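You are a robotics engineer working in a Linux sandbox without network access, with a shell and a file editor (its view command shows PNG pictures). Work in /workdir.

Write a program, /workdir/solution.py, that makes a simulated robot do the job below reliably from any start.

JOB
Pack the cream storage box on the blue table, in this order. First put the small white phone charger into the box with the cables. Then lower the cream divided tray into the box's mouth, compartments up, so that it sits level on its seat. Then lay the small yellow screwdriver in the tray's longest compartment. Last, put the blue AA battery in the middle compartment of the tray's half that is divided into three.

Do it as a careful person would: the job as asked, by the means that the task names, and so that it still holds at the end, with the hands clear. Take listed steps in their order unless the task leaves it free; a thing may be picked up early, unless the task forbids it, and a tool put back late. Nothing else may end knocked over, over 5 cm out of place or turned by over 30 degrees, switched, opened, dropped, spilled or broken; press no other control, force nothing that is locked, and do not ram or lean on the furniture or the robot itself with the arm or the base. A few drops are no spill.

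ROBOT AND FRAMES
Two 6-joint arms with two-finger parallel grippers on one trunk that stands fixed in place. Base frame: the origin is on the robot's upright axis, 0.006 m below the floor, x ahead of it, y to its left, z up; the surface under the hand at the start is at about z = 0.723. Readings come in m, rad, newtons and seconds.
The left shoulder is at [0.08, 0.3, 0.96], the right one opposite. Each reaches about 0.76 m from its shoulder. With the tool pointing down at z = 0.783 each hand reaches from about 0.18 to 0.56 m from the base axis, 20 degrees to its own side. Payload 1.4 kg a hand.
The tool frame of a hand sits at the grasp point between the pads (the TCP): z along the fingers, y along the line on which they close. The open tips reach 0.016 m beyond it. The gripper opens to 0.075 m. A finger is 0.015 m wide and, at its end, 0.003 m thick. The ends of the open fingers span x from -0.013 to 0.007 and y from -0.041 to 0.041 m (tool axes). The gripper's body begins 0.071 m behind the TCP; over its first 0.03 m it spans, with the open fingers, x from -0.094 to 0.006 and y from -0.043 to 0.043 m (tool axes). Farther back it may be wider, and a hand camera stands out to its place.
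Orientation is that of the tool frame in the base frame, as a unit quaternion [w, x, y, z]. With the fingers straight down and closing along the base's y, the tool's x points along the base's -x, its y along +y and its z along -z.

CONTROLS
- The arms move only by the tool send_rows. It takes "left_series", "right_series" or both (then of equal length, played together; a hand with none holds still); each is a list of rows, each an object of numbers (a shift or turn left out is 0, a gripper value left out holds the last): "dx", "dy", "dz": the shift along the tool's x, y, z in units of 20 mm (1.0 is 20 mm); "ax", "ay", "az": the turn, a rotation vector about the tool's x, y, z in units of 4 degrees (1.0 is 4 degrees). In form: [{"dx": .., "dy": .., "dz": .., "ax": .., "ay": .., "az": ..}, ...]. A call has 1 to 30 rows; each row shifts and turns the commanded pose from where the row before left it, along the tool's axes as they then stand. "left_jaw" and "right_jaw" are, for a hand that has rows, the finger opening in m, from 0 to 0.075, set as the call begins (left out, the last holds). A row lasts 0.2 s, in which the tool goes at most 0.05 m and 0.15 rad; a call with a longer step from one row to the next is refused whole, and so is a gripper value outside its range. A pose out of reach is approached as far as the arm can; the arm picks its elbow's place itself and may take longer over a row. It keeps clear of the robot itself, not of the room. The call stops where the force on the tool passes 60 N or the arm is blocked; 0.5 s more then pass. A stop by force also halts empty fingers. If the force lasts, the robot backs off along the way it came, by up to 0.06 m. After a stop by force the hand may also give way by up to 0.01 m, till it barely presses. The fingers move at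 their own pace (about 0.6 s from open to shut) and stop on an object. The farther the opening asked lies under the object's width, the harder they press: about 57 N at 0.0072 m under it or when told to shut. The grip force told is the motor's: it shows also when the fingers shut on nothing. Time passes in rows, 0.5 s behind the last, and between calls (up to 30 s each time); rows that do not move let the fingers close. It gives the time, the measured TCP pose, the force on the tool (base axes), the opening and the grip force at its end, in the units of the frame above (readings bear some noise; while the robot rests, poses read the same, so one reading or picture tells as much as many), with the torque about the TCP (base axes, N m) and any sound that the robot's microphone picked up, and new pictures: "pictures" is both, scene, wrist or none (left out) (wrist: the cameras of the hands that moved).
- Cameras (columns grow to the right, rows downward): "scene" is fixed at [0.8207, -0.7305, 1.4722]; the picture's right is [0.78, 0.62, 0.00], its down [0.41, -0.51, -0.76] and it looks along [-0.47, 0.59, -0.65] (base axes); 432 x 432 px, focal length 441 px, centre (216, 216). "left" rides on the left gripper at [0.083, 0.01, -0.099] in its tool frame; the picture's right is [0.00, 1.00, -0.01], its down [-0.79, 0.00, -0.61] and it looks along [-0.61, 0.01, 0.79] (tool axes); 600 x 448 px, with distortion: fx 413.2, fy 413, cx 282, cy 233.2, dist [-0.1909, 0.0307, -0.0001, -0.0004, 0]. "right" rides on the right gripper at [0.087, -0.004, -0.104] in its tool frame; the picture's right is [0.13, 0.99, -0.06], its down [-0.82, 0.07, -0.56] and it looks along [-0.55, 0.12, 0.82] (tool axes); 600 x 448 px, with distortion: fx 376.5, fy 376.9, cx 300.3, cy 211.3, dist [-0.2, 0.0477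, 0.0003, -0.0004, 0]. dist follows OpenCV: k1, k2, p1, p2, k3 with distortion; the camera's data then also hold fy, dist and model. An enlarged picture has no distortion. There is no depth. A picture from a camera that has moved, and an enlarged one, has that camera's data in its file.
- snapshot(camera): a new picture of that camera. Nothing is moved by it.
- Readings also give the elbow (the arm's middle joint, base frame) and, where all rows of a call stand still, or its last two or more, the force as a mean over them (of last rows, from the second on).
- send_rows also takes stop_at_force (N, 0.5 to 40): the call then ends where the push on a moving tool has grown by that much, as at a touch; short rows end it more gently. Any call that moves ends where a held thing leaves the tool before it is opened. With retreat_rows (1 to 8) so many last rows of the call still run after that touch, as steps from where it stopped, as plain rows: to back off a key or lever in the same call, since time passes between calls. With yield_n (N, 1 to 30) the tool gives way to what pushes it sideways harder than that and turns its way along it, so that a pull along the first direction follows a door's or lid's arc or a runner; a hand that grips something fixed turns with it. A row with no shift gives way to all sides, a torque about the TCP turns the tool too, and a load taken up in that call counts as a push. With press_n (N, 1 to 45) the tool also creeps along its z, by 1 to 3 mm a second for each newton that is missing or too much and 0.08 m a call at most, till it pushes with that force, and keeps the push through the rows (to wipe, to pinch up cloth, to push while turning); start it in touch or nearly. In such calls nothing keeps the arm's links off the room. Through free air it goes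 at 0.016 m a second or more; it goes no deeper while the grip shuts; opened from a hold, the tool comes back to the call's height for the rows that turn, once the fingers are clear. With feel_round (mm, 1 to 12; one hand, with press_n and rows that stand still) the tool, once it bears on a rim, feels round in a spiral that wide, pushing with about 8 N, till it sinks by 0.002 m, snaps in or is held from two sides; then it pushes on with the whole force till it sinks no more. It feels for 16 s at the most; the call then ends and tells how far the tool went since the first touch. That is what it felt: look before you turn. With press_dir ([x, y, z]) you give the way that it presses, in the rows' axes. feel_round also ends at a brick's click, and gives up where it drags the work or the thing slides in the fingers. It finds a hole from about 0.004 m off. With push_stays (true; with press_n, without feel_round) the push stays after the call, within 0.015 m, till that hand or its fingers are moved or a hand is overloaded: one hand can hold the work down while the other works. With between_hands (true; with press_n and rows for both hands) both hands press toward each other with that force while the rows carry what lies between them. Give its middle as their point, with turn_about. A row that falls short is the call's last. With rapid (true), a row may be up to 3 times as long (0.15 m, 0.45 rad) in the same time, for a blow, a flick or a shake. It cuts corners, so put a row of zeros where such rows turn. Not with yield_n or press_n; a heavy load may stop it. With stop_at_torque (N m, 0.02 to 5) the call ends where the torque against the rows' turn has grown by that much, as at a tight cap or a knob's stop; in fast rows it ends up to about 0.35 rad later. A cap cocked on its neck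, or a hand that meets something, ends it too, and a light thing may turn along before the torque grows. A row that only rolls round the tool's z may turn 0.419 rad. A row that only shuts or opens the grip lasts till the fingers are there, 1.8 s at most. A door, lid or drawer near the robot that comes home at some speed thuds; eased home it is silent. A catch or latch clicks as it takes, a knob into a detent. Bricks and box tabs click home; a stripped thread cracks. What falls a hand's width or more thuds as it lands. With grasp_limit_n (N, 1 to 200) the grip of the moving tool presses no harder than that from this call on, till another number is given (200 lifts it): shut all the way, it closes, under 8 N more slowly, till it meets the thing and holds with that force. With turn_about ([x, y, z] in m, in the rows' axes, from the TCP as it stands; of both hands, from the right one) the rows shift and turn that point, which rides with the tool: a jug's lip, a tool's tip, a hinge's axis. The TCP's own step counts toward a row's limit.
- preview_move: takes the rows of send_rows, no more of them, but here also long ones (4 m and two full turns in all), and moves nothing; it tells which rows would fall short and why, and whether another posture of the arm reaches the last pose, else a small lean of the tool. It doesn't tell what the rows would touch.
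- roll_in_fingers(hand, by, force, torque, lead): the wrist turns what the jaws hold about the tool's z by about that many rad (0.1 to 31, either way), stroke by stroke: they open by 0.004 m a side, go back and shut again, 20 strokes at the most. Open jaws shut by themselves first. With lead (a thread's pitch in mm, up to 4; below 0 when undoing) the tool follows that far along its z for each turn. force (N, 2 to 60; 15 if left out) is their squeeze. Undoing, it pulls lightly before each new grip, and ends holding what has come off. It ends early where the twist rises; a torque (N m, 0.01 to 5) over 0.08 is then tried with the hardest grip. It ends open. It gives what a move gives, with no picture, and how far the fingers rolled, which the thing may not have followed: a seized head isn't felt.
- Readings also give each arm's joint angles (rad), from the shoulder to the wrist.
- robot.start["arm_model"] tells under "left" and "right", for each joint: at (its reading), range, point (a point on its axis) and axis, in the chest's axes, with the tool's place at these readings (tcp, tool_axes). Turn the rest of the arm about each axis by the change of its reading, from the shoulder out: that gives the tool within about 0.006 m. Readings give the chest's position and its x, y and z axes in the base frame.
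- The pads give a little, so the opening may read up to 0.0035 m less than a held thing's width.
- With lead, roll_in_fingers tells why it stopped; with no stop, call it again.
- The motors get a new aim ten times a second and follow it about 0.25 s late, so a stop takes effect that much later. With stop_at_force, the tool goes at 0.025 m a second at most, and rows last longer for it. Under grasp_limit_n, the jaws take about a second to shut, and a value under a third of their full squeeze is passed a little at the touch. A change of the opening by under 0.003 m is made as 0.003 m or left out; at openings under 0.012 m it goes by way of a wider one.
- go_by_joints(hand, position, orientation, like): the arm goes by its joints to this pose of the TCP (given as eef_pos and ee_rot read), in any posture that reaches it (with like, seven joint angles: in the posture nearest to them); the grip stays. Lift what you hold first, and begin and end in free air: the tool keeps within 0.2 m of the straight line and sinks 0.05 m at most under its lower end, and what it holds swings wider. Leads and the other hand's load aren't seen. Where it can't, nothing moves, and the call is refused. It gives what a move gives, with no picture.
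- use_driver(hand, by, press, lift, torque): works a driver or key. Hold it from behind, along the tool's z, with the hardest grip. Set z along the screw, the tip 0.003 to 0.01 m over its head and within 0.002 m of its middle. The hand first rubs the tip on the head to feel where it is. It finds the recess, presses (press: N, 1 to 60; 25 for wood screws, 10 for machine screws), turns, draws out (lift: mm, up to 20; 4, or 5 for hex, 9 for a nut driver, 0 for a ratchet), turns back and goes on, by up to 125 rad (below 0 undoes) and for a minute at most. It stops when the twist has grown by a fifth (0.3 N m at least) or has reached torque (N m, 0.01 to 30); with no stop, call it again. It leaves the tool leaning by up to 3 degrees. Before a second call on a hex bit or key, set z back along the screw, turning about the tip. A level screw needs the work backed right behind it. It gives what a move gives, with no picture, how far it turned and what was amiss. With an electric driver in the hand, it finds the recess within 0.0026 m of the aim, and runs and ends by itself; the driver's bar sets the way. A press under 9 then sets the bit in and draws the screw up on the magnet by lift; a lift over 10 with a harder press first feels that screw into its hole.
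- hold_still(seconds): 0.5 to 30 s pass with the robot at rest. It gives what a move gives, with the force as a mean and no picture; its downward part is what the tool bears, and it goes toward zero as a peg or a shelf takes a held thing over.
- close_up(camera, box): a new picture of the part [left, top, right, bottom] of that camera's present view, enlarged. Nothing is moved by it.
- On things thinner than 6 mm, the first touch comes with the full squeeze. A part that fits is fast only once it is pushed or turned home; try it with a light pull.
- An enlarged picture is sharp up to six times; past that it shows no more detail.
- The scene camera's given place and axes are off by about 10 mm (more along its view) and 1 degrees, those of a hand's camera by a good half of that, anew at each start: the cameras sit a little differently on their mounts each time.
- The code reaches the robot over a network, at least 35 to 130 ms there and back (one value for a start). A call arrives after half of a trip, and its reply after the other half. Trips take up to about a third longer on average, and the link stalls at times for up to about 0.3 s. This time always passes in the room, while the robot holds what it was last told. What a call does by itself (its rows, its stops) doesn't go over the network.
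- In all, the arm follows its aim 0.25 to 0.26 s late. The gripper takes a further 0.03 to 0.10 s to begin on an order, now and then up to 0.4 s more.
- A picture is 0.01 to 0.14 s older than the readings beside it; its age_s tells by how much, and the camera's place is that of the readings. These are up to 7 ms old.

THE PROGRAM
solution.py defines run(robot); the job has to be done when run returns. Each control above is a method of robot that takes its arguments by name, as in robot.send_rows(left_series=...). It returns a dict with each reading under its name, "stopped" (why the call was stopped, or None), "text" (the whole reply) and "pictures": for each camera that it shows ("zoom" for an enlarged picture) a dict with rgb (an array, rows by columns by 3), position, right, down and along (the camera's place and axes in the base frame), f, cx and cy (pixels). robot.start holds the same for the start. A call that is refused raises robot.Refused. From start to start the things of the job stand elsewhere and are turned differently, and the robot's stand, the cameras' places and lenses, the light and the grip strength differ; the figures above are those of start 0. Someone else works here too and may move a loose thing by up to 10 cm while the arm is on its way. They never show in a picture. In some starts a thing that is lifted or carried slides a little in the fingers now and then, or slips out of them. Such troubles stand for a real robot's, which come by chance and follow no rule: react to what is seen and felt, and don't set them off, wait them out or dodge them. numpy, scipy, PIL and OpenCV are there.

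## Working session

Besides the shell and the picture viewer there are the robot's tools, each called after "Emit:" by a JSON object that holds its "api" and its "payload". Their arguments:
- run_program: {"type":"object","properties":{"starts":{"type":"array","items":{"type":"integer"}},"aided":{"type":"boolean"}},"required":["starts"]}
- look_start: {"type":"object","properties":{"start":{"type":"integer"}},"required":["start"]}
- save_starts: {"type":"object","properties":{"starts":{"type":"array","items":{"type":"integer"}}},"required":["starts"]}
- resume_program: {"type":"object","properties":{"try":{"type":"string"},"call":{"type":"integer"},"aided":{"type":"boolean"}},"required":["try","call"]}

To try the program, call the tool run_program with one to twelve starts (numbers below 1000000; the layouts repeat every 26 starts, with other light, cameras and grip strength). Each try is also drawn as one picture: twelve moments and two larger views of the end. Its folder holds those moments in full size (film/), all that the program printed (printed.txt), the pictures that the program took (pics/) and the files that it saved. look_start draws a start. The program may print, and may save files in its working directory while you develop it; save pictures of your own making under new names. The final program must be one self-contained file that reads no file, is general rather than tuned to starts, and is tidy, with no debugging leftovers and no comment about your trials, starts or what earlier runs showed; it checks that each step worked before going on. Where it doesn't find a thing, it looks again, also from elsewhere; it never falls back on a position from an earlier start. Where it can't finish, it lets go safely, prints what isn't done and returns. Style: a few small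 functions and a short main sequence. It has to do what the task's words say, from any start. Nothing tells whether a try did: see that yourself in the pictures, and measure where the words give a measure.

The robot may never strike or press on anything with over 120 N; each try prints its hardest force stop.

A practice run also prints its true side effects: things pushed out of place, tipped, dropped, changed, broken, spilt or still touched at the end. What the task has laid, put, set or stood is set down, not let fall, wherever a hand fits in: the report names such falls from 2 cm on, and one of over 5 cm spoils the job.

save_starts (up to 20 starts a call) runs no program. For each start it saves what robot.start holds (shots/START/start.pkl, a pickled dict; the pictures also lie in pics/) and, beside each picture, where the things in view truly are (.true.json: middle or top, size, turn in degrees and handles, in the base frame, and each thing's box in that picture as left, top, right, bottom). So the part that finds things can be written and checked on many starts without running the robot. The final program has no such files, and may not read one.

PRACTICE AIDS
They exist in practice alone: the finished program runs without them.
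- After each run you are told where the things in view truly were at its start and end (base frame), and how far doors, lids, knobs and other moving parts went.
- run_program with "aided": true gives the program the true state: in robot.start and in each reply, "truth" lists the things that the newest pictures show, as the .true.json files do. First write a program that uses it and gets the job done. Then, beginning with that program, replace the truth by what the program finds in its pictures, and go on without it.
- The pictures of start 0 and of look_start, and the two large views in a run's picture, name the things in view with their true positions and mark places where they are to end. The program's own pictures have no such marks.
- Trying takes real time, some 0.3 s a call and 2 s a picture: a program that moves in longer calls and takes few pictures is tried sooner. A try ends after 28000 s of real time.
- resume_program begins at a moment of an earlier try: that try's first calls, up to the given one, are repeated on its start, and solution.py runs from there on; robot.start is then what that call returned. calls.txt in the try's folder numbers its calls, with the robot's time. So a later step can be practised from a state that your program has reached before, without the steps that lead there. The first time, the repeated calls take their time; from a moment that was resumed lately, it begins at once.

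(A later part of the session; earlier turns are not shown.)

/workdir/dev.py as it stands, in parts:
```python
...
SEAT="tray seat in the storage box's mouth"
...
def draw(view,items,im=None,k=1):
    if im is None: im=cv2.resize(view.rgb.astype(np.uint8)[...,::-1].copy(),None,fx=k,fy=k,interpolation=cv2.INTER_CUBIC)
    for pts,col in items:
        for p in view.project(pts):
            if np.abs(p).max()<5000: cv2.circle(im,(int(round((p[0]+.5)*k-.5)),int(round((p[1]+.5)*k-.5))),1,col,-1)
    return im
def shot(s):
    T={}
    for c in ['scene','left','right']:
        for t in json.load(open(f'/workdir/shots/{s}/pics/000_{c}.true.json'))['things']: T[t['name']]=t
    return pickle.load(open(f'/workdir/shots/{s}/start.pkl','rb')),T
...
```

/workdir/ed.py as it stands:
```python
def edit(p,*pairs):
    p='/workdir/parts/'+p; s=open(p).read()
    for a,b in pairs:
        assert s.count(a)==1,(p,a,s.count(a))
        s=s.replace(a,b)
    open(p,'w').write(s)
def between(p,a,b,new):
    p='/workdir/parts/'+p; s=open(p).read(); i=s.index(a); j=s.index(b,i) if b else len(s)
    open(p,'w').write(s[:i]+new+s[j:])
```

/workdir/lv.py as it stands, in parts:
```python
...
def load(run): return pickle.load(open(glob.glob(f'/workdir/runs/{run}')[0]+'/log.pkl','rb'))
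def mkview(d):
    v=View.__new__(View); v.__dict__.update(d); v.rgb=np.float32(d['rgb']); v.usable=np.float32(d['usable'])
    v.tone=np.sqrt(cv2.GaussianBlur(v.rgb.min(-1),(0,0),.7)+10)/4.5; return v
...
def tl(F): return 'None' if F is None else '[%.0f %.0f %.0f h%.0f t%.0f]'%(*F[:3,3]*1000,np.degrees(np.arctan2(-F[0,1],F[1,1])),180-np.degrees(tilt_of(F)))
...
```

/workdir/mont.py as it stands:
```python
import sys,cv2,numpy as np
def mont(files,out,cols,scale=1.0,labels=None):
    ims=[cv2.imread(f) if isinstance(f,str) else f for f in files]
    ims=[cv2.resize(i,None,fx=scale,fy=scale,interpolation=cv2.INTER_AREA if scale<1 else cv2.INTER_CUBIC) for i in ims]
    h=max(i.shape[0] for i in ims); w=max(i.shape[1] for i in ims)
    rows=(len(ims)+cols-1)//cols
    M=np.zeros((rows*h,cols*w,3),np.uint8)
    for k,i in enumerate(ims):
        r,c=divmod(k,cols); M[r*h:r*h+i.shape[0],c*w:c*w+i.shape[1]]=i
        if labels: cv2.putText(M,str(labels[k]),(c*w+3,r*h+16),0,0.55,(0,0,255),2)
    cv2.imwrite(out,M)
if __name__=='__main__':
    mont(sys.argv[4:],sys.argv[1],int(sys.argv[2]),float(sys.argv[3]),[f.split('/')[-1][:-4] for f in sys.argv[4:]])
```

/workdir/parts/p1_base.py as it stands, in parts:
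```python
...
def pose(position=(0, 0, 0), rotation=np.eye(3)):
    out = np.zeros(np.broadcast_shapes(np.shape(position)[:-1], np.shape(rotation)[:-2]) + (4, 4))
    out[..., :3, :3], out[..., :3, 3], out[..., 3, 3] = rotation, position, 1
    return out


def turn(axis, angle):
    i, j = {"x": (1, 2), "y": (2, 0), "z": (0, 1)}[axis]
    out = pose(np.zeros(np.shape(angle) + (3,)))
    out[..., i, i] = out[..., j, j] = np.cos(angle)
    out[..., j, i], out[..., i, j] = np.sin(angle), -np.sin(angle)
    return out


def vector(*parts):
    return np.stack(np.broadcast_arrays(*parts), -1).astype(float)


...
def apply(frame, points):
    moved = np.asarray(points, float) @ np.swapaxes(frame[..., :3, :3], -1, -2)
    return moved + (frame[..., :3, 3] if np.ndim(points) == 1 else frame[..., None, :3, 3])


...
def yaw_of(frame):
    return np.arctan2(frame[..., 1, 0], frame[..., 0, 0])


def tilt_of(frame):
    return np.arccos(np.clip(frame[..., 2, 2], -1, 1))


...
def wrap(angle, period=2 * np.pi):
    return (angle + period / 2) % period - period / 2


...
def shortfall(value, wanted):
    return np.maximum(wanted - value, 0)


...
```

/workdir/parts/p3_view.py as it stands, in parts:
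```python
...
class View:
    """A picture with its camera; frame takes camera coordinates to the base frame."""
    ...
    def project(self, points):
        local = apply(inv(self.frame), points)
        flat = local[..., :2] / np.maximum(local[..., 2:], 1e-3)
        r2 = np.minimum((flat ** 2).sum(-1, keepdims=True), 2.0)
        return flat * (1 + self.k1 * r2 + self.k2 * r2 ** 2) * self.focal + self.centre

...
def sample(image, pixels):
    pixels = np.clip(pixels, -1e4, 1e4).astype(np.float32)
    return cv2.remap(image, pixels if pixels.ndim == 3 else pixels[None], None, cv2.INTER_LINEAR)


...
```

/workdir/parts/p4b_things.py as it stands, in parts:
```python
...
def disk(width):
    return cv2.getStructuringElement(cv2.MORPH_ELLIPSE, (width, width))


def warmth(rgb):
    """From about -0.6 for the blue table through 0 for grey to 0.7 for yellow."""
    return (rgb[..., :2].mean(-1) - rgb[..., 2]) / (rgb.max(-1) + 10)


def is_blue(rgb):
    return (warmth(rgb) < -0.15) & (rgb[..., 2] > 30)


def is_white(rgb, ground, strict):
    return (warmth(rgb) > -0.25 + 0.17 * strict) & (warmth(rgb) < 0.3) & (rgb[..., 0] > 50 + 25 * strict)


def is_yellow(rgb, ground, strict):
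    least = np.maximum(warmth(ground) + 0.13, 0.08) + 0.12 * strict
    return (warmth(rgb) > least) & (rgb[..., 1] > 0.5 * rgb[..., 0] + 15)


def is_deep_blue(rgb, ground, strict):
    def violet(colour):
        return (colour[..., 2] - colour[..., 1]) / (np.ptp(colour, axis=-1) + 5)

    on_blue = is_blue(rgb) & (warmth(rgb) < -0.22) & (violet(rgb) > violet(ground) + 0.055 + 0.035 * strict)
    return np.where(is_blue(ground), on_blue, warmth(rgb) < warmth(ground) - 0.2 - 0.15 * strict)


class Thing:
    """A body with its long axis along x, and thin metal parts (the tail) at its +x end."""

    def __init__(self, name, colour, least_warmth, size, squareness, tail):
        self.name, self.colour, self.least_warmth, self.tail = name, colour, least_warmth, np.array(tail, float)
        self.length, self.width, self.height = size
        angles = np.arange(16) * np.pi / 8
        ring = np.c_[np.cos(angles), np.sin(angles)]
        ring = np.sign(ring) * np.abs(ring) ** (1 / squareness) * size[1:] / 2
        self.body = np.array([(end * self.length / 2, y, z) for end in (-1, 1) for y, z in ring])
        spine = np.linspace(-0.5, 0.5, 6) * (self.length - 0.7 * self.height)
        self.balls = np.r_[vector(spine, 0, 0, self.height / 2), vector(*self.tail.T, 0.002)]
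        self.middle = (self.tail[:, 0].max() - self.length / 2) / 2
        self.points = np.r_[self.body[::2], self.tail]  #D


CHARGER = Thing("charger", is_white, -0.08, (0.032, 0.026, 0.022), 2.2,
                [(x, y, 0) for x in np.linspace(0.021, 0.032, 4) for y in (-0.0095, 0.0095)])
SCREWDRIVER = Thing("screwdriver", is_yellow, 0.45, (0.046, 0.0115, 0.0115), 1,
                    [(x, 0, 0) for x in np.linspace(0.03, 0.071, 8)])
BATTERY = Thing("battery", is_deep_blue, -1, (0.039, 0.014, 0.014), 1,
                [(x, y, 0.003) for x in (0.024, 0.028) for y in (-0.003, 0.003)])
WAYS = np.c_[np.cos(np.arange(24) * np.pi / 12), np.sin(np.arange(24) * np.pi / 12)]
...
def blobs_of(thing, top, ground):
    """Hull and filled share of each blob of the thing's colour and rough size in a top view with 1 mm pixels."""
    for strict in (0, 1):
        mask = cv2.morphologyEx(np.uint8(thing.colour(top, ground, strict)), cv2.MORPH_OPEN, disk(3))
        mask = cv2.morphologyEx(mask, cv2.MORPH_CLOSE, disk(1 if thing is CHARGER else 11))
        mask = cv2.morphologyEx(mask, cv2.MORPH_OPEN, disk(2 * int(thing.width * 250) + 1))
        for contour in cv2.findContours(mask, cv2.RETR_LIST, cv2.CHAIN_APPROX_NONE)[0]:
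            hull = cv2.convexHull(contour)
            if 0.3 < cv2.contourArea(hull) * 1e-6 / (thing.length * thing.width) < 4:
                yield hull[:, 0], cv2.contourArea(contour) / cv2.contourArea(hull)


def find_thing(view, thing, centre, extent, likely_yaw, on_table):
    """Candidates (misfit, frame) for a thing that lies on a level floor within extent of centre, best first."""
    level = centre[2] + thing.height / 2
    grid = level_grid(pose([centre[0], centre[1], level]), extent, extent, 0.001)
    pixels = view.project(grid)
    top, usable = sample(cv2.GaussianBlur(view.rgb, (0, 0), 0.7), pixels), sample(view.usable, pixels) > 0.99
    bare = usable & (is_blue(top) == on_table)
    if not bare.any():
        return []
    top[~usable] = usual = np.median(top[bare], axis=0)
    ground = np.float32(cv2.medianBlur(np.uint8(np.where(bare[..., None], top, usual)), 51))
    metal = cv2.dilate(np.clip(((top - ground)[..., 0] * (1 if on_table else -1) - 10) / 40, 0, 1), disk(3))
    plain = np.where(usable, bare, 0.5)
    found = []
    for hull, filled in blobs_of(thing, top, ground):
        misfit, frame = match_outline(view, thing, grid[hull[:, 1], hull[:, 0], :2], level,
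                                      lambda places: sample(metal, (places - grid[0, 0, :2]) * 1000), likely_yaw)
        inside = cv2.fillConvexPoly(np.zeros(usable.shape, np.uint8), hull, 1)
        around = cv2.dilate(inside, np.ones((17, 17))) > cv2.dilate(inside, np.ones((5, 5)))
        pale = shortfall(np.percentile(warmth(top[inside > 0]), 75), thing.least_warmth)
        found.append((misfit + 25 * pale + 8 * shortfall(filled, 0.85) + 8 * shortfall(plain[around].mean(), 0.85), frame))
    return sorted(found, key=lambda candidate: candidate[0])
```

```bash
cd /workdir && cat > sm.py <<'EOF'
"""sm.py RUNGLOB: compact summary of runs"""
from lv import *
def T_(n):
    t=n[6]
    if t is None: return {}
    return {x['name']:x for x in (t['things'] if isinstance(t,dict) else t)}
for r in [r for a in sys.argv[1:] for r in sorted(glob.glob('runs/'+a),key=lambda r:(r[:8],int(r.split('start')[1])))]:
    N=load(r[5:]); o=[]; T={}
    for i,n in enumerate(N):
        k=n[0]
        if k=='look': T.update(T_(n))
        if k=='survey':
            o.append('s%.3f/%.3f'%(n[3],n[4])+('/true%.3f'%(T['divided tray']['size'][0]/.25) if 'divided tray' in T else ''))
        if k=='grasp': o.append(f'\n   {i}G{n[1][0]}'+(tl(n[2]) if n[1]=='tray' else 't%.0f'%(180-np.degrees(tilt_of(n[2]))) if n[2] is not None else '')+'c%.0f'%n[3])
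        if k=='touch': o.append('z%.0f'%(n[1]*1000))
        if k=='probe': o.append('probe%s%.0f'%('' if n[2] else '!',n[3]*1000))
        if k=='thing' and n[2] and n[2][0][0]<5.5: o.append('%s%.1f'%(n[1][0],n[2][0][0]))
        if k=='sight' and o and (n[3]<.8 or n[4]<.35): o.append(f'<{i}{n[1]} q{n[3]:.2f}/{n[4]:.2f}>')
        if k=='lined': o.append('L%.0f:%.0f/%.0fd(%.1f/%.1f)'%(n[2][2,3]*1000,n[3]*1000,np.degrees(tilt_of(n[2])),n[4],n[5]))
        if k=='seated': o.append('SEAT%.0f..%.0f'%(n[2]*1000,n[3]*1000))
        if k=='setback': o.append(f'**{i} {n[1]}**')
    lag=max(((norm((n[3]-n[4])[:3,3]),i) for i,n in enumerate(N) if n[0]=='move'))
    c=T.get('phone charger'); st=T.get(SEAT)
    print(r[5:],' '.join(o),'| maxlag %.0f@%d'%(lag[0]*1000,lag[1]),'| charger top-seat %.0f tilt %s'%((c['foot_top_z'][1]-st['top'][2])*1000,c.get('tilt')) if c and st else '')
EOF
python sm.py '009*'
```

```text
009_start2 s1.024/1.031/true1.028 c1.1 s0.6 b4.0 
   43Gct0c1 c1.2 b4.5 
   53Gct0c1 c1.0 c1.2 z776 probe-33 c0.6 b1.7 
   114Gt[58 27 -16 h-90 t25]c5 <143tray q0.77/0.71> L86:13/4d(0.4/0.5) L82:8/2d(0.5/0.5) <153tray q0.78/0.74> L58:4/1d(0.3/0.4) <158tray q0.77/0.74> L46:2/1d(0.3/0.4) L21:0/1d(0.5/0.4) SEAT-1..0 s0.9 
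   186Gst38c8 s2.5 s2.7 s3.4 z771 <216tray q0.83/0.29> s-1.8 b2.5 
   248Gbt13c1 b1.2 z776 b-0.6 | maxlag 31@102 | charger top-seat -13 tilt 23
009_start3 s0.938/0.939/true0.932 c1.4 s0.8 b2.2 
   43Gct0c0 c1.8 c2.9 z706 probe-4 probe-22 c-0.1 
   109Gt[16 0 -13 h180 t35]c3 L83:23/2d(0.8/0.2) L65:6/0d(0.4/0.1) L45:4/0d(0.3/0.2) L12:3/1d(0.5/0.2) SEAT-0..2 s0.9 
   176Gst12c1 s1.2 s0.8 z709 s-1.7 b1.2 
   227Gbt0c0 b1.4 b1.8 z706 b-0.8 | maxlag 19@150 | charger top-seat -15 tilt 15
009_start5 s1.056/1.053/true1.064 c1.1 s0.8 b4.8 
   42Gct0c1 c1.0 b2.0 c2.8 z790 probe-3 probe-29 c-1.0 
   108Gt[60 28 -17 h-90 t30]c5 L91:10/0d(0.8/0.4) L55:3/1d(0.6/0.2) L43:5/1d(0.4/0.2) L46:1/1d(0.6/0.2) L20:2/1d(0.8/0.2) SEAT2..3 s0.7 
   188Gst17c4 s0.5 s0.7 z791 s-1.8 b1.6 
   238Gbt13c1 b1.5 b5.1 z790 **260 it slipped out of the fingers** b1.7 
   269Gbt17c1 b1.6 b3.3 z791 **287 the battery is not between the fingers** b2.2 
   295Gbt17c1 b1.7 b3.1 z792 **312 the battery is not between the fingers** b2.2 
   320Gbt17c1 b1.5 b3.3 z791 **338 the battery is not between the fingers** b2.0 
   346Gbt14c1 b1.6 z791 b0.0 | maxlag 20@163 | charger top-seat -23 tilt 16
009_start7 s1.045/1.047/true1.048 c5.4 s0.6 b1.6 c1.1 
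   53Gct12c14 c0.9 c0.7 z786 <78box q0.79/0.27> probe9 probe7 probe55 probe7 probe5 probe50 probe6 probe4 c0.4 
   175Gt[-42 -28 -17 h90 t45]c6 <192tray q0.61/0.52> L92:19/3d(0.6/0.4) L41:7/2d(0.3/0.3) L50:3/1d(0.3/0.3) L24:1/0d(0.6/0.3) SEAT-1..1 s0.7 
   243Gst12c7 s1.4 s0.7 z785 s-1.0 b1.1 
   300Gbt29c31 b1.9 b3.2 z784 b-0.8 | maxlag 24@142 | charger top-seat -19 tilt 48
```

```bash
cd /workdir && python lv.py 009_start7 72:172 m | cut -c1-120 | awk 'NR<32 || /probe|place|LOOK/' ; python lv.py 009_start2 96:108 m | cut -c1-150;  python lv.py 009_start5 252:288 m | cut -c1-150 | grep -v " 1r "; python lv.py 009_start5 pics 242 256 273 284 309 361
```

```text
72 r 4r [484 -120 803 h-52 t12] lag [ 2.1 -0.7  9.5] 0.8 o26.6 t82  
73 r 6r [482 -122 853 h-52 t13] lag [ -2.1  -1.6 -10.4] 1.2 o26.6 t84  
74 place charger [-0.023  0.013  0.012  3.338  0.032 -0.8  ] 16.25
75 r 19r [630 44 1025 h-80 t46] lag [ 0.1 -3.4  3.5] 0.2 o26.3 t89  
76 r 1r [630 44 1023 h-80 t46] lag [ 0.  -3.6  2.2] 0.2 o26.3 t90  
77 LOOK r [630 44 1023 h-80 t46]  box [647 48 946 y-90 t2.4] q0.79 seen0.27 s1.045
79 r 7r [545 -2 1119 h-89 t44] lag [ 2.7  1.5 -6.5] 0.5 o26.3 t93  
80 r 1r [545 -2 1119 h-89 t44] lag [ 2.8  1.5 -6.6] 0.6 o26.3 t94  
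81 LOOK r [545 -2 1119 h-89 t44]  box [642 57 951 y-92 t1.0] q1.00 seen0.65 s1.045
83 r 7r [629 49 1026 h-80 t47] lag [ 0.8 -3.9  6.1] 0.6 o26.5 t97  
84 place charger [-0.028  0.005  0.013 -3.196  0.077 -0.781] 20.29
85 r 4r [647 35 974 h-91 t44] lag [ 0.1 -3.9 -2.6] 0.5 o26.5 t98  
86 r 4r [656 44 949 h-91 t45] lag [-0.  -4.5  5.1] 0.2 o26.5 t100  
87 r 1r [656 46 938 h-91 t45] lag [-0.7 -3.6  1.1] 0.2 o26.5 t101  
88 r 1r [658 46 935 h-91 t45] lag [-1.6 -3.5  5.5] 0.3 o26.5 t102  
89 r 1r [658 47 923 h-91 t44] lag [-2.2 -3.   0.2] 0.7 o26.5 t102  
90 r 1r [664 50 917 h-92 t46] lag [ 0.5 -0.7  0.4] 0.6 o26.5 t103  
91 r 1r [665 48 916 h-92 t46] lag [3.7 0.  5.6] 1.5 o26.5 t104  
92 r 1r [664 48 915 h-92 t46] lag [ 5.8  0.2 10.6] 2.4 o26.5 t105  
93 probe (0.025, 0.02) True 0.00893
94 r 6r [648 38 966 h-91 t44] lag [  1.2  -0.7 -10.9] 0.8 o26.5 t107  
95 place charger [-0.001  0.029  0.009  3.412  0.031 -0.793] 15.44
96 r 5r [637 64 972 h-75 t45] lag [-2.  -0.6 -2.5] 0.9 o26.5 t109  
97 r 4r [647 69 943 h-75 t46] lag [-3.5 -0.7  1.9] 0.8 o26.5 t110  
98 r 1r [650 71 933 h-75 t47] lag [-2.5  0.6 -1.1] 0.5 o26.5 t111  
99 r 1r [651 70 930 h-75 t47] lag [-1.4  1.   1.7] 0.4 o26.5 t112  
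100 r 1r [650 70 923 h-75 t46] lag [-1.8  0.2  0.2] 0.2 o26.5 t113  
101 r 1r [652 71 915 h-75 t46] lag [-0.3  0.9 -1.6] 0.4 o26.5 t114  
102 r 1r [651 71 914 h-75 t46] lag [-0.2  1.3  4.1] 0.8 o26.5 t115  
103 r 1r [653 72 913 h-76 t47] lag [2.2 2.3 8.8] 1.7 o26.5 t116  
105 probe (-0.025, -0.02) True 0.007179
107 place charger [ 0.002 -0.028  0.016  0.449  0.032  0.782] 31.87
113 probe (0.025, -0.02) True 0.05519
115 place charger [-0.002 -0.006  0.01  -2.923  0.002 -0.8  ] 11.83
124 probe (-0.025, 0.02) True 0.006815
126 place charger [-0.027  0.012  0.006  3.399  0.02  -0.782] 15.85
137 probe (0, 0) True 0.005109
139 place charger [ 0.029 -0.022  0.021 -3.205 -0.16  -0.235] 58.34
143 probe (0.055, 0) True 0.0498
145 place charger [ 0.022  0.018  0.001  3.373 -0.066 -0.772] 16.91
152 probe (-0.055, 0) True 0.00629
163 probe None True 0.0037
168 LOOK r [566 18 1070 h-88 t43]  charger 0.4[677 101 878 y74 t0.0]

96 r 1r [545 -46 871 h107 t21] lag [0.8 0.2 6.7] 0.6 o25.7 t103  
97 r 1r [547 -45 869 h107 t21] lag [ 2.4  1.  10.6] 1.0 o25.7 t103  
98 r 1r [550 -42 866 h107 t22] lag [ 6.5  4.3 13.4] 2.4 o25.7 t104  
99 r 1r [549 -43 864 h107 t22] lag [10.   6.7 17.5] 3.5 o25.7 t105  
100 r 1r [550 -44 864 h107 t23] lag [12.8  8.7 23.2] 4.5 o25.7 t106  
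101 probe (0.025, 0.02) True -0.03313
102 r 4r [552 -43 865 h107 t23] lag [15.7  9.2 24.7] 5.2 o36.6 t107  
103 r 7r [553 -43 926 h107 t23] lag [0.2 0.4 0.7] 0.2 o37.0 t109  
104 r 6r [477 -53 1039 h126 t35] lag [ 5.8  3.7 -2.9] 0.5 o74.9 t111  
105 r 1r [477 -53 1038 h126 t35] lag [ 5.6  3.4 -3.3] 0.4 o74.9 t112  
106 LOOK r [477 -53 1038 h126 t35]  charger 0.6[554 -54 869 y-80 t0.0]

253 LOOK r [533 -234 809 h-24 t12]  battery 5.1[531 -198 797 y-132 t0.0]
255 touch 0.7904 0.791
256 r 4r [535 -234 809 h-24 t13] lag [-0.1  0.1 11.7] 0.5 o15.4 t272  
257 r 6r [533 -235 860 h-24 t11] lag [-2.2 -0.7 -8.8] 1.3 o15.3 t274  
258 place battery [-0.     0.001  0.     0.828 -0.    -0.207] 0.3172
259 r 18r [538 -233 970 h-24 t14] lag [0. 0. 0.] 0.0 o0.0 t276 stopped in row 6 (right hand): the held thing left the tool; the commanded pose is now 
260 setback it slipped out of the fingers
261 r 4r [538 -233 970 h-24 t14] lag [0.  0.  0.1] 0.0 o20.0 t278  
262 r 5r [549 -232 1014 h-23 t20] lag [ 1.3  0.2 -7.3] 0.7 o20.0 t280  
263 r 13r [500 -260 989 h-78 t26] lag [ 0.4  1.6 -5.8] 0.7 o75.0 t283  
265 LOOK r [500 -260 988 h-78 t26]  battery 1.7[571 -259 797 y140 t0.0]
267 place battery [-0.001  0.001  0.     0.904  0.    -0.272] 0.4968
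268 place battery [ 0.006  0.002  0.001  0.394  0.046 -0.286] 1.116
269 grasp battery [568 -259 812 h-40 t17] 1.461
270 r 11r [567 -259 880 h-40 t18] lag [-0.6 -0.3  8.3] 0.9 o75.0 t288  
272 LOOK r [567 -259 880 h-40 t18]  battery 1.6[573 -256 797 y142 t0.0]
275 r 4r [573 -257 844 h-38 t17] lag [ 1.2 -1.6  9.1] 1.2 o40.0 t291  
284 LOOK r [570 -256 812 h-38 t17]  battery 3.3[491 -295 798 y110 t0.0]
286 touch 0.7907 0.7904
287 setback the battery is not between the fingers
```

View /workdir/v/a.png

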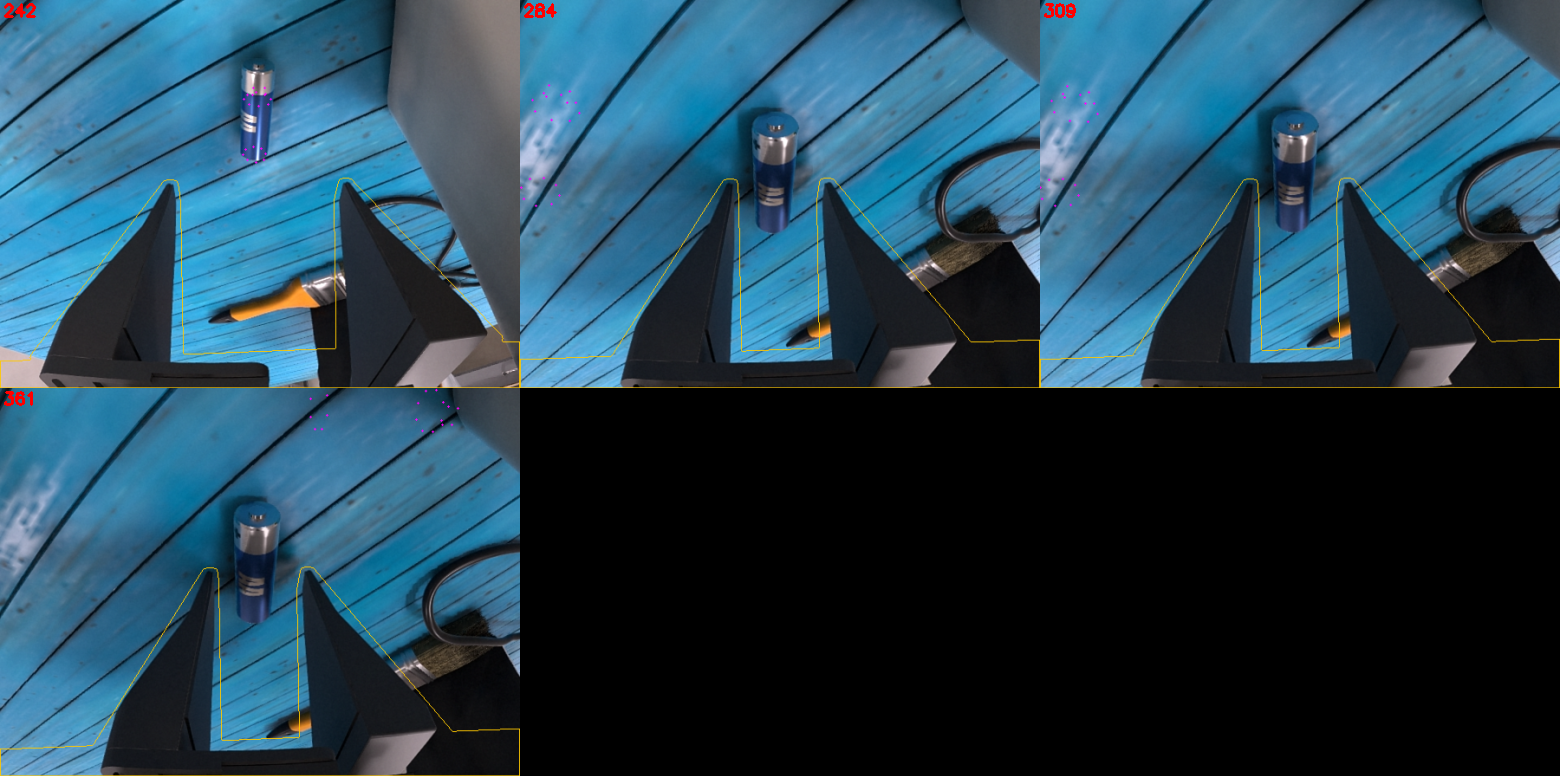

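```bash
cd /workdir && cat > t12.py <<'EOF'
"""t12.py THING [runglobs]: small-thing detector on start shots + logged looks (on the table)"""
from lv import *
from multiprocessing import Pool
NAMES={'c':(CHARGER,'phone charger'),'s':(SCREWDRIVER,'small screwdriver'),'b':(BATTERY,'aa battery')}
def T_(t): return {} if t is None else {x['name']:x for x in (t['things'] if isinstance(t,dict) else t)}
def items(name,globs):
    for s in range(40):
        d,T=shot(s); v=View(d['pictures']['right'])
        v.usable=1-cv2.dilate(cv2.morphologyEx(((v.rgb.max(2)<95)&(np.ptp(v.rgb,axis=2)<40)).astype(np.float32)*(np.arange(448)>150)[:,None].astype(np.float32),cv2.MORPH_OPEN,np.ones((7,7))),np.ones((5,5)))
        yield f's{s}',dict(frame=v.frame,rgb=np.uint8(v.rgb),focal=v.focal,centre=v.centre,k1=v.k1,k2=v.k2,usable=np.uint8(v.usable)),T[name],T['divided tray']['foot_top_z'][0]
    for r in [r for g in globs for r in sorted(glob.glob('runs/'+g))]:
        N=load(r[5:]); T={}; tz=None; cnt=0
        for i,n in enumerate(N):
            if n[0]!='look': continue
            now=T_(n[6]); T.update(now)
            if tz is None and 'divided tray' in T: tz=T['divided tray']['foot_top_z'][0]
            if n[1]=='right' and tz and name in T and i+1<len(N) and N[i+1][0]=='thing' and cnt<16:
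                t=dict(T[name]); cnt+=1
                if name not in now or t['centre'][2]>tz+.02: t['centre']=[9,9,0]
                yield f"{r[6:8]}_{r.split('start')[1]}:{i}",n[2],t,tz
def crop(v,F,th):
    im=cv2.copyMakeBorder(draw(v,[(apply(F,th.points),(0,0,255))]),100,100,100,100,0); u,w=np.clip(v.project(F[:3,3]),0,[600,448]).astype(int)
    return im[w:w+200,u:u+200]
def work(a):
    tag,d,t,tz=a; th=NAMES[sys.argv[1]][0]; v=mkview(d); c=np.array(t['centre'])
    vis=c[0]<5 and sample(v.usable,v.project(apply(pose(c)@turn('z',np.radians(t['yaw'])),vector(np.linspace(-.035,.035,7),0,0)))).min()>.9
    if tag[0]=='s': vis=sample(v.usable,v.project(c+np.c_[WAYS*.04,np.zeros(24)])).min()>.9
    f=find_thing(v,th,[.48,-.33,tz],.32,0,True)
    ok=[(m,F) for m,F in f if norm(F[:2,3]-c[:2])<.05]; bad=[(m,F) for m,F in f if norm(F[:2,3]-c[:2])>=.05]
    e=np.degrees(wrap(yaw_of(ok[0][1])-np.radians(t['yaw']+180*(th is not SCREWDRIVER)))) if ok else 999
    return tag,vis,(ok[0][0] if ok else 99),e,crop(v,ok[0][1] if ok else pose(c),th) if vis else None,(bad[0][0] if bad else 99),crop(v,bad[0][1],th) if bad else None
if __name__=='__main__':
    R=Pool(2).map(work,list(items(NAMES[sys.argv[1]][1],sys.argv[2:] or ['008*','009*','01*'])))
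    true=sorted([r for r in R if r[1]],key=lambda r:-r[2]); false=sorted(R,key=lambda r:r[5])
    print(len(true),'true: pct',np.percentile([r[2] for r in true],[50,80,90,95]).round(1),' '.join(f'{r[0]}:{r[2]:.1f}' for r in true[:14]))
    print('yaw errs',' '.join(f'{r[0]}:{r[3]:.0f}' for r in true if abs(r[3])>10 and r[2]<4))
    print(len(false),'false',' '.join(f'{r[0]}:{r[5]:.1f}' for r in false[:10]))
    mont([r[4] for r in true[:8]]+[r[6] for r in false[:8] if r[6] is not None],'v/a.png',8,1,[f'{r[0]} {r[2]:.1f}' for r in true[:8]]+[f'F {r[0]} {r[5]:.1f}' for r in false[:8]])
EOF
export OMP_NUM_THREADS=1; time python t12.py b
```

```text
62 true: pct [1.6 2.4 4.3 5.9] 08_2:351:99.0 08_2:363:99.0 09_5:101:99.0 09_2:263:5.9 09_5:253:5.2 09_5:284:4.7 08_2:371:4.4 09_7:316:3.4 09_2:244:3.0 09_3:215:2.6 08_1:238:2.5 s26:2.5 09_5:291:2.4 s33:2.3
yaw errs 
157 false 09_5:291:2.7 09_5:45:2.9 09_5:234:3.1 08_2:281:3.3 s0:3.3 09_5:298:3.3 08_2:359:3.4 08_7:86:3.6 09_5:284:3.6 s2:3.7
real	0m43.761s
user	1m21.694s
sys	0m1.739s
```

View /workdir/v/a.png

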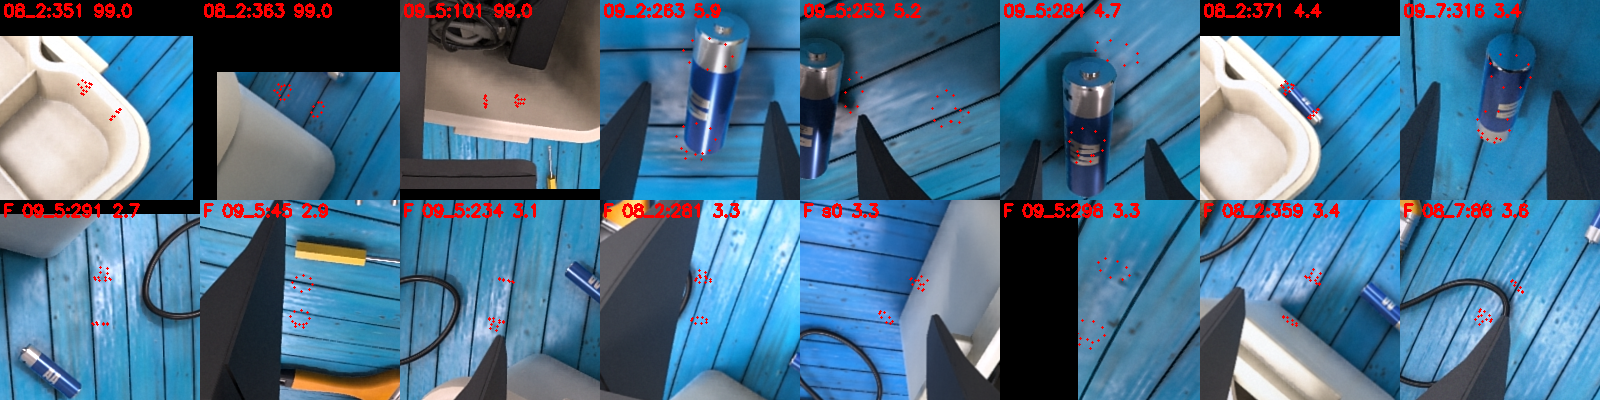

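```bash
cd /workdir && python - <<'EOF'
from ed import *
edit('p4b_things.py',('''    on_blue = is_blue(rgb) & (warmth(rgb) < -0.22) & (violet(rgb) > violet(ground) + 0.055 + 0.035 * strict)
''','''    dark_blue = is_blue(rgb) & (warmth(rgb) < -0.22) & (rgb[..., 1] < (0.95 - 0.1 * strict) * ground[..., 1])
    on_blue = dark_blue & (violet(rgb) > violet(ground) + 0.055 + 0.035 * strict)
'''),
('for strict in (0, 1):','for strict in (0, 1, 2):'))
EOF
export OMP_NUM_THREADS=1; python t12.py c; cp v/a.png v/c.png; python t12.py s; cp v/a.png v/s.png; python t12.py b; python mont.py v/a.png 1 1 v/a.png v/c.png v/s.png
```

```text
43 true: pct [ 1.2  2.7 99.  99. ] 08_7:78:99.0 08_7:82:99.0 08_7:86:99.0 08_7:90:99.0 08_7:94:99.0 08_7:118:99.0 s38:5.4 09_5:57:3.0 09_3:57:3.0 08_2:62:2.3 08_4:90:2.2 09_3:46:2.0 08_1:62:1.8 08_4:64:1.5
yaw errs 
157 false s38:3.7 s22:4.0 08_4:35:4.0 s33:4.6 s11:4.6 08_7:118:4.7 s7:4.9 s28:5.1 08_7:114:5.3 s21:5.3
51 true: pct [0.9 1.3 1.6 2.7] 09_2:207:5.8 08_2:318:5.1 s9:3.0 s35:2.5 s7:1.8 08_2:281:1.6 08_4:41:1.4 08_1:51:1.4 08_4:200:1.4 s20:1.4 s36:1.3 08_7:114:1.3 08_4:220:1.3 08_4:209:1.2
yaw errs 
157 false 09_7:304:4.9 09_3:189:5.3 08_4:209:5.6 s25:5.8 08_2:303:5.8 08_2:296:6.2 s9:6.4 08_1:211:6.6 s35:6.7 08_7:110:6.7
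62 true: pct [2.1 3.7 5.8 7.4] 08_2:351:99.0 08_2:363:99.0 09_5:101:99.0 09_5:284:7.4 09_3:46:6.7 08_2:359:6.3 09_2:244:5.8 09_5:298:5.7 09_5:272:5.6 09_7:246:5.0 08_2:371:4.6 09_5:178:4.3 09_5:253:3.7 08_2:103:3.6
yaw errs 09_5:253:-178 09_2:263:165
157 false s21:3.2 s2:3.2 s27:3.5 09_7:338:3.8 s0:3.9 s14:4.0 s29:4.2 s1:4.2 09_3:179:4.3 s7:4.4
```

View /workdir/v/a.png

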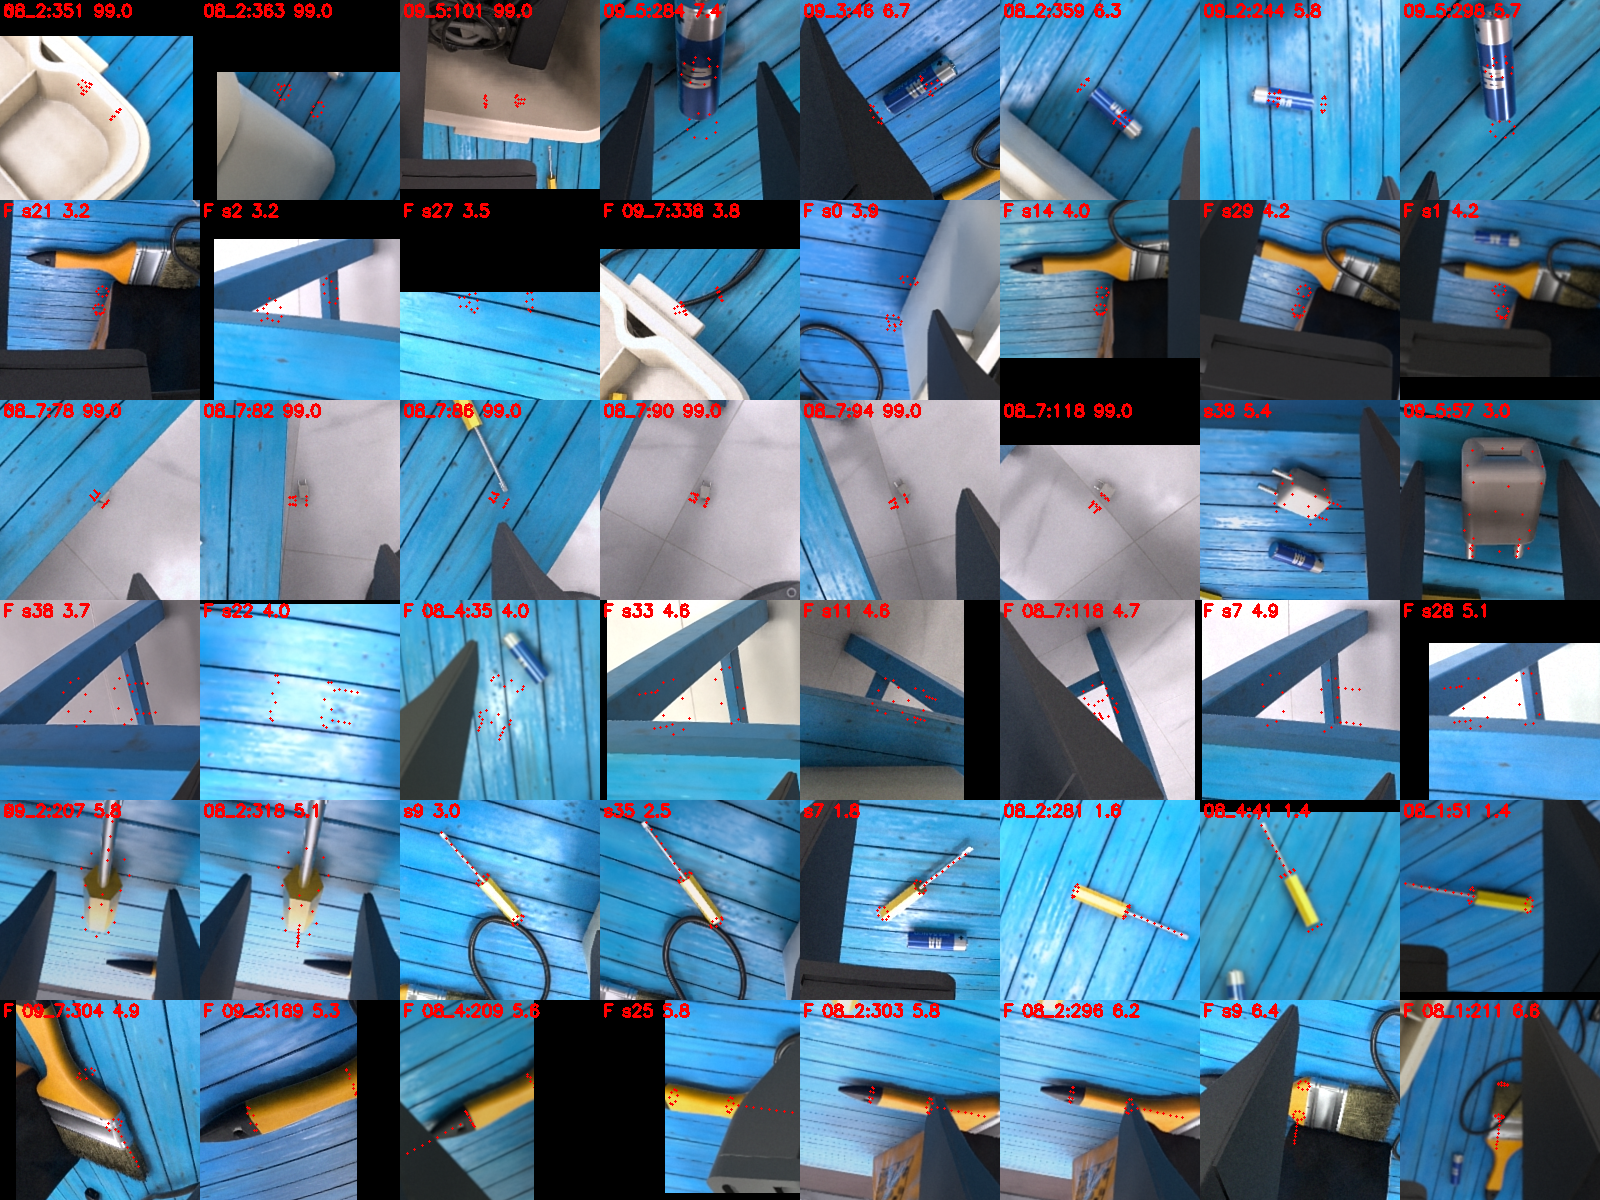

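```bash
cd /workdir && python - <<'EOF'
from ed import *
between('p4b_things.py','def is_white(','class Thing','''def is_white(rgb, ground, strict):
    return (warmth(rgb) > (-0.25, -0.08, -0.1)[strict]) & (warmth(rgb) < 0.3) & (rgb[..., 0] > (50, 75, 75)[strict])


def is_yellow(rgb, ground, strict):
    least = np.maximum(warmth(ground) + (0.13, 0.25, 0)[strict], (0.08, 0.2, 0.42)[strict])
    return (warmth(rgb) > least) & (rgb[..., 1] > 0.5 * rgb[..., 0] + 15)


def is_deep_blue(rgb, ground, strict):
    def violet(colour):
        return (colour[..., 2] - colour[..., 1]) / (np.ptp(colour, axis=-1) + 5)

    dark_blue = is_blue(rgb) & (warmth(rgb) < -0.22) & (rgb[..., 1] < (2, 2, 0.7)[strict] * ground[..., 1])
    on_blue = dark_blue & (violet(rgb) > violet(ground) + (0.055, 0.09, 0.14)[strict])
    return np.where(is_blue(ground), on_blue, warmth(rgb) < warmth(ground) - (0.2, 0.35, 0.5)[strict])


''')
edit('p4b_things.py',('''    def __init__(self, name, colour, least_warmth, size, squareness, tail):
        self.name, self.colour, self.least_warmth, self.tail = name, colour, least_warmth, np.array(tail, float)''','''    def __init__(self, name, colour, size, squareness, tail):
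        self.name, self.colour, self.tail = name, colour, np.array(tail, float)'''),
('is_white, -0.08,','is_white,'),('is_yellow, 0.45,','is_yellow,'),('is_deep_blue, -1,','is_deep_blue,'),
('''disk(1 if thing is CHARGER else 11))''','''disk(1 if thing is CHARGER else (11, 11, 25)[strict]))'''),
('''    plain = np.where(usable, bare, 0.5)
''','''    plain, vivid = np.where(usable, bare, 0.5), thing.colour(top, ground, 2)
'''),
('''        pale = shortfall(np.percentile(warmth(top[inside > 0]), 75), thing.least_warmth)
        found.append((misfit + 25 * pale + 8 * shortfall(filled, 0.85) + 8 * shortfall(plain[around].mean(), 0.85), frame))''',
'''        flaws = shortfall(np.array([vivid[inside > 0].mean(), filled, plain[around].mean()]), [0.25, 0.85, 0.85])
        found.append((misfit + flaws @ [20, 8, 8], frame))'''))
EOF
sed -i 's/or t\[.centre.\]\[2\]>tz+.02/or abs(t["centre"][2]-tz)>.02/' t12.py
export OMP_NUM_THREADS=1; python t12.py c; python t12.py s; python t12.py b
```

```text
37 true: pct [1.1 1.5 2.3 3. ] s38:5.4 09_5:57:3.0 09_3:57:3.0 08_2:62:2.3 08_4:90:2.2 09_3:46:2.0 08_1:62:1.8 08_4:64:1.5 08_1:51:1.5 s37:1.4 08_4:58:1.3 09_3:35:1.3 s11:1.3 s6:1.2
yaw errs 
157 false s38:3.7 s33:4.6 s11:4.6 08_7:118:4.6 08_4:35:4.9 s7:4.9 08_7:42:5.0 s28:5.1 09_7:288:5.1 08_7:114:5.3
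51 true: pct [0.9 1.3 1.4 2.1] 08_2:318:5.0 09_2:207:4.5 s9:2.4 s7:1.8 s35:1.7 08_4:41:1.4 08_1:51:1.4 08_4:200:1.4 s20:1.4 08_7:114:1.3 08_4:220:1.3 08_4:209:1.2 s36:1.2 s21:1.2
yaw errs 
157 false 09_7:304:4.9 09_3:189:5.3 s25:5.6 08_4:209:5.7 08_2:303:5.8 08_2:296:6.2 s9:6.4 s35:6.5 09_7:237:6.7 08_7:110:6.7
62 true: pct [1.5 2.5 4.3 6.4] 08_2:351:99.0 08_2:363:99.0 09_5:101:99.0 09_3:35:6.5 09_3:46:4.7 09_3:215:4.5 08_2:371:4.4 09_5:253:3.4 09_3:219:3.4 09_7:316:3.2 09_2:263:3.2 09_3:242:2.7 08_1:238:2.5 s26:2.5
yaw errs 09_5:253:-178 09_2:263:165
157 false s11:4.4 09_3:179:4.7 s0:4.8 s21:5.0 09_2:244:5.2 08_2:281:5.2 s1:5.2 s22:5.3 09_3:219:5.9 08_2:367:6.0
```

View /workdir/v/a.png

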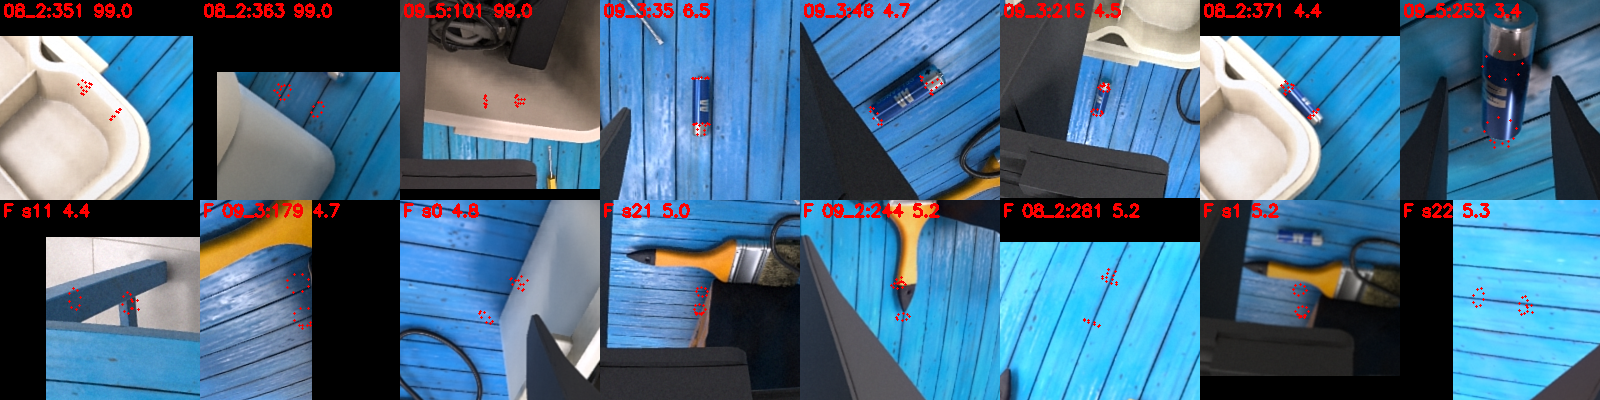

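```bash
cd /workdir && export OMP_NUM_THREADS=1; for v in "0.7 0.07" "0.62 0.055"; do set -- $v; sed -i -E "s/\(2, 2, [0-9.]+\)\[strict\]/(2, 2, $1)[strict]/; s/\(0.055, 0.09, [0-9.]+\)/(0.055, 0.09, $2)/" parts/p4b_things.py; echo $v; python t12.py b; done
```

```text
0.7 0.07
62 true: pct [1.6 2.3 2.7 4.4] 08_2:351:99.0 08_2:363:99.0 09_5:101:99.0 08_2:371:4.4 09_5:253:4.4 09_7:316:3.2 09_2:244:2.7 09_2:263:2.6 09_3:215:2.5 08_1:238:2.5 s26:2.5 09_5:291:2.4 09_5:284:2.3 s38:2.2
yaw errs 09_2:263:163
157 false s0:3.3 08_2:359:3.4 s4:3.9 08_7:42:4.1 08_7:86:4.1 08_4:256:4.2 08_2:281:4.5 s30:4.6 09_7:42:4.6 s35:4.7
0.62 0.055
62 true: pct [1.6 2.4 3.3 4.7] 08_2:351:99.0 08_2:363:99.0 09_5:101:99.0 09_5:253:4.7 08_2:371:4.4 09_7:316:3.4 08_2:359:3.3 09_3:215:2.6 08_1:238:2.5 s26:2.5 09_2:263:2.5 08_1:41:2.5 09_5:291:2.4 s33:2.3
yaw errs 09_2:263:149
157 false s0:3.3 08_2:359:3.4 08_4:41:4.3 s35:4.7 09_7:304:4.8 s33:4.8 08_2:281:4.8 08_2:103:4.8 s21:5.0 09_2:244:5.2
```

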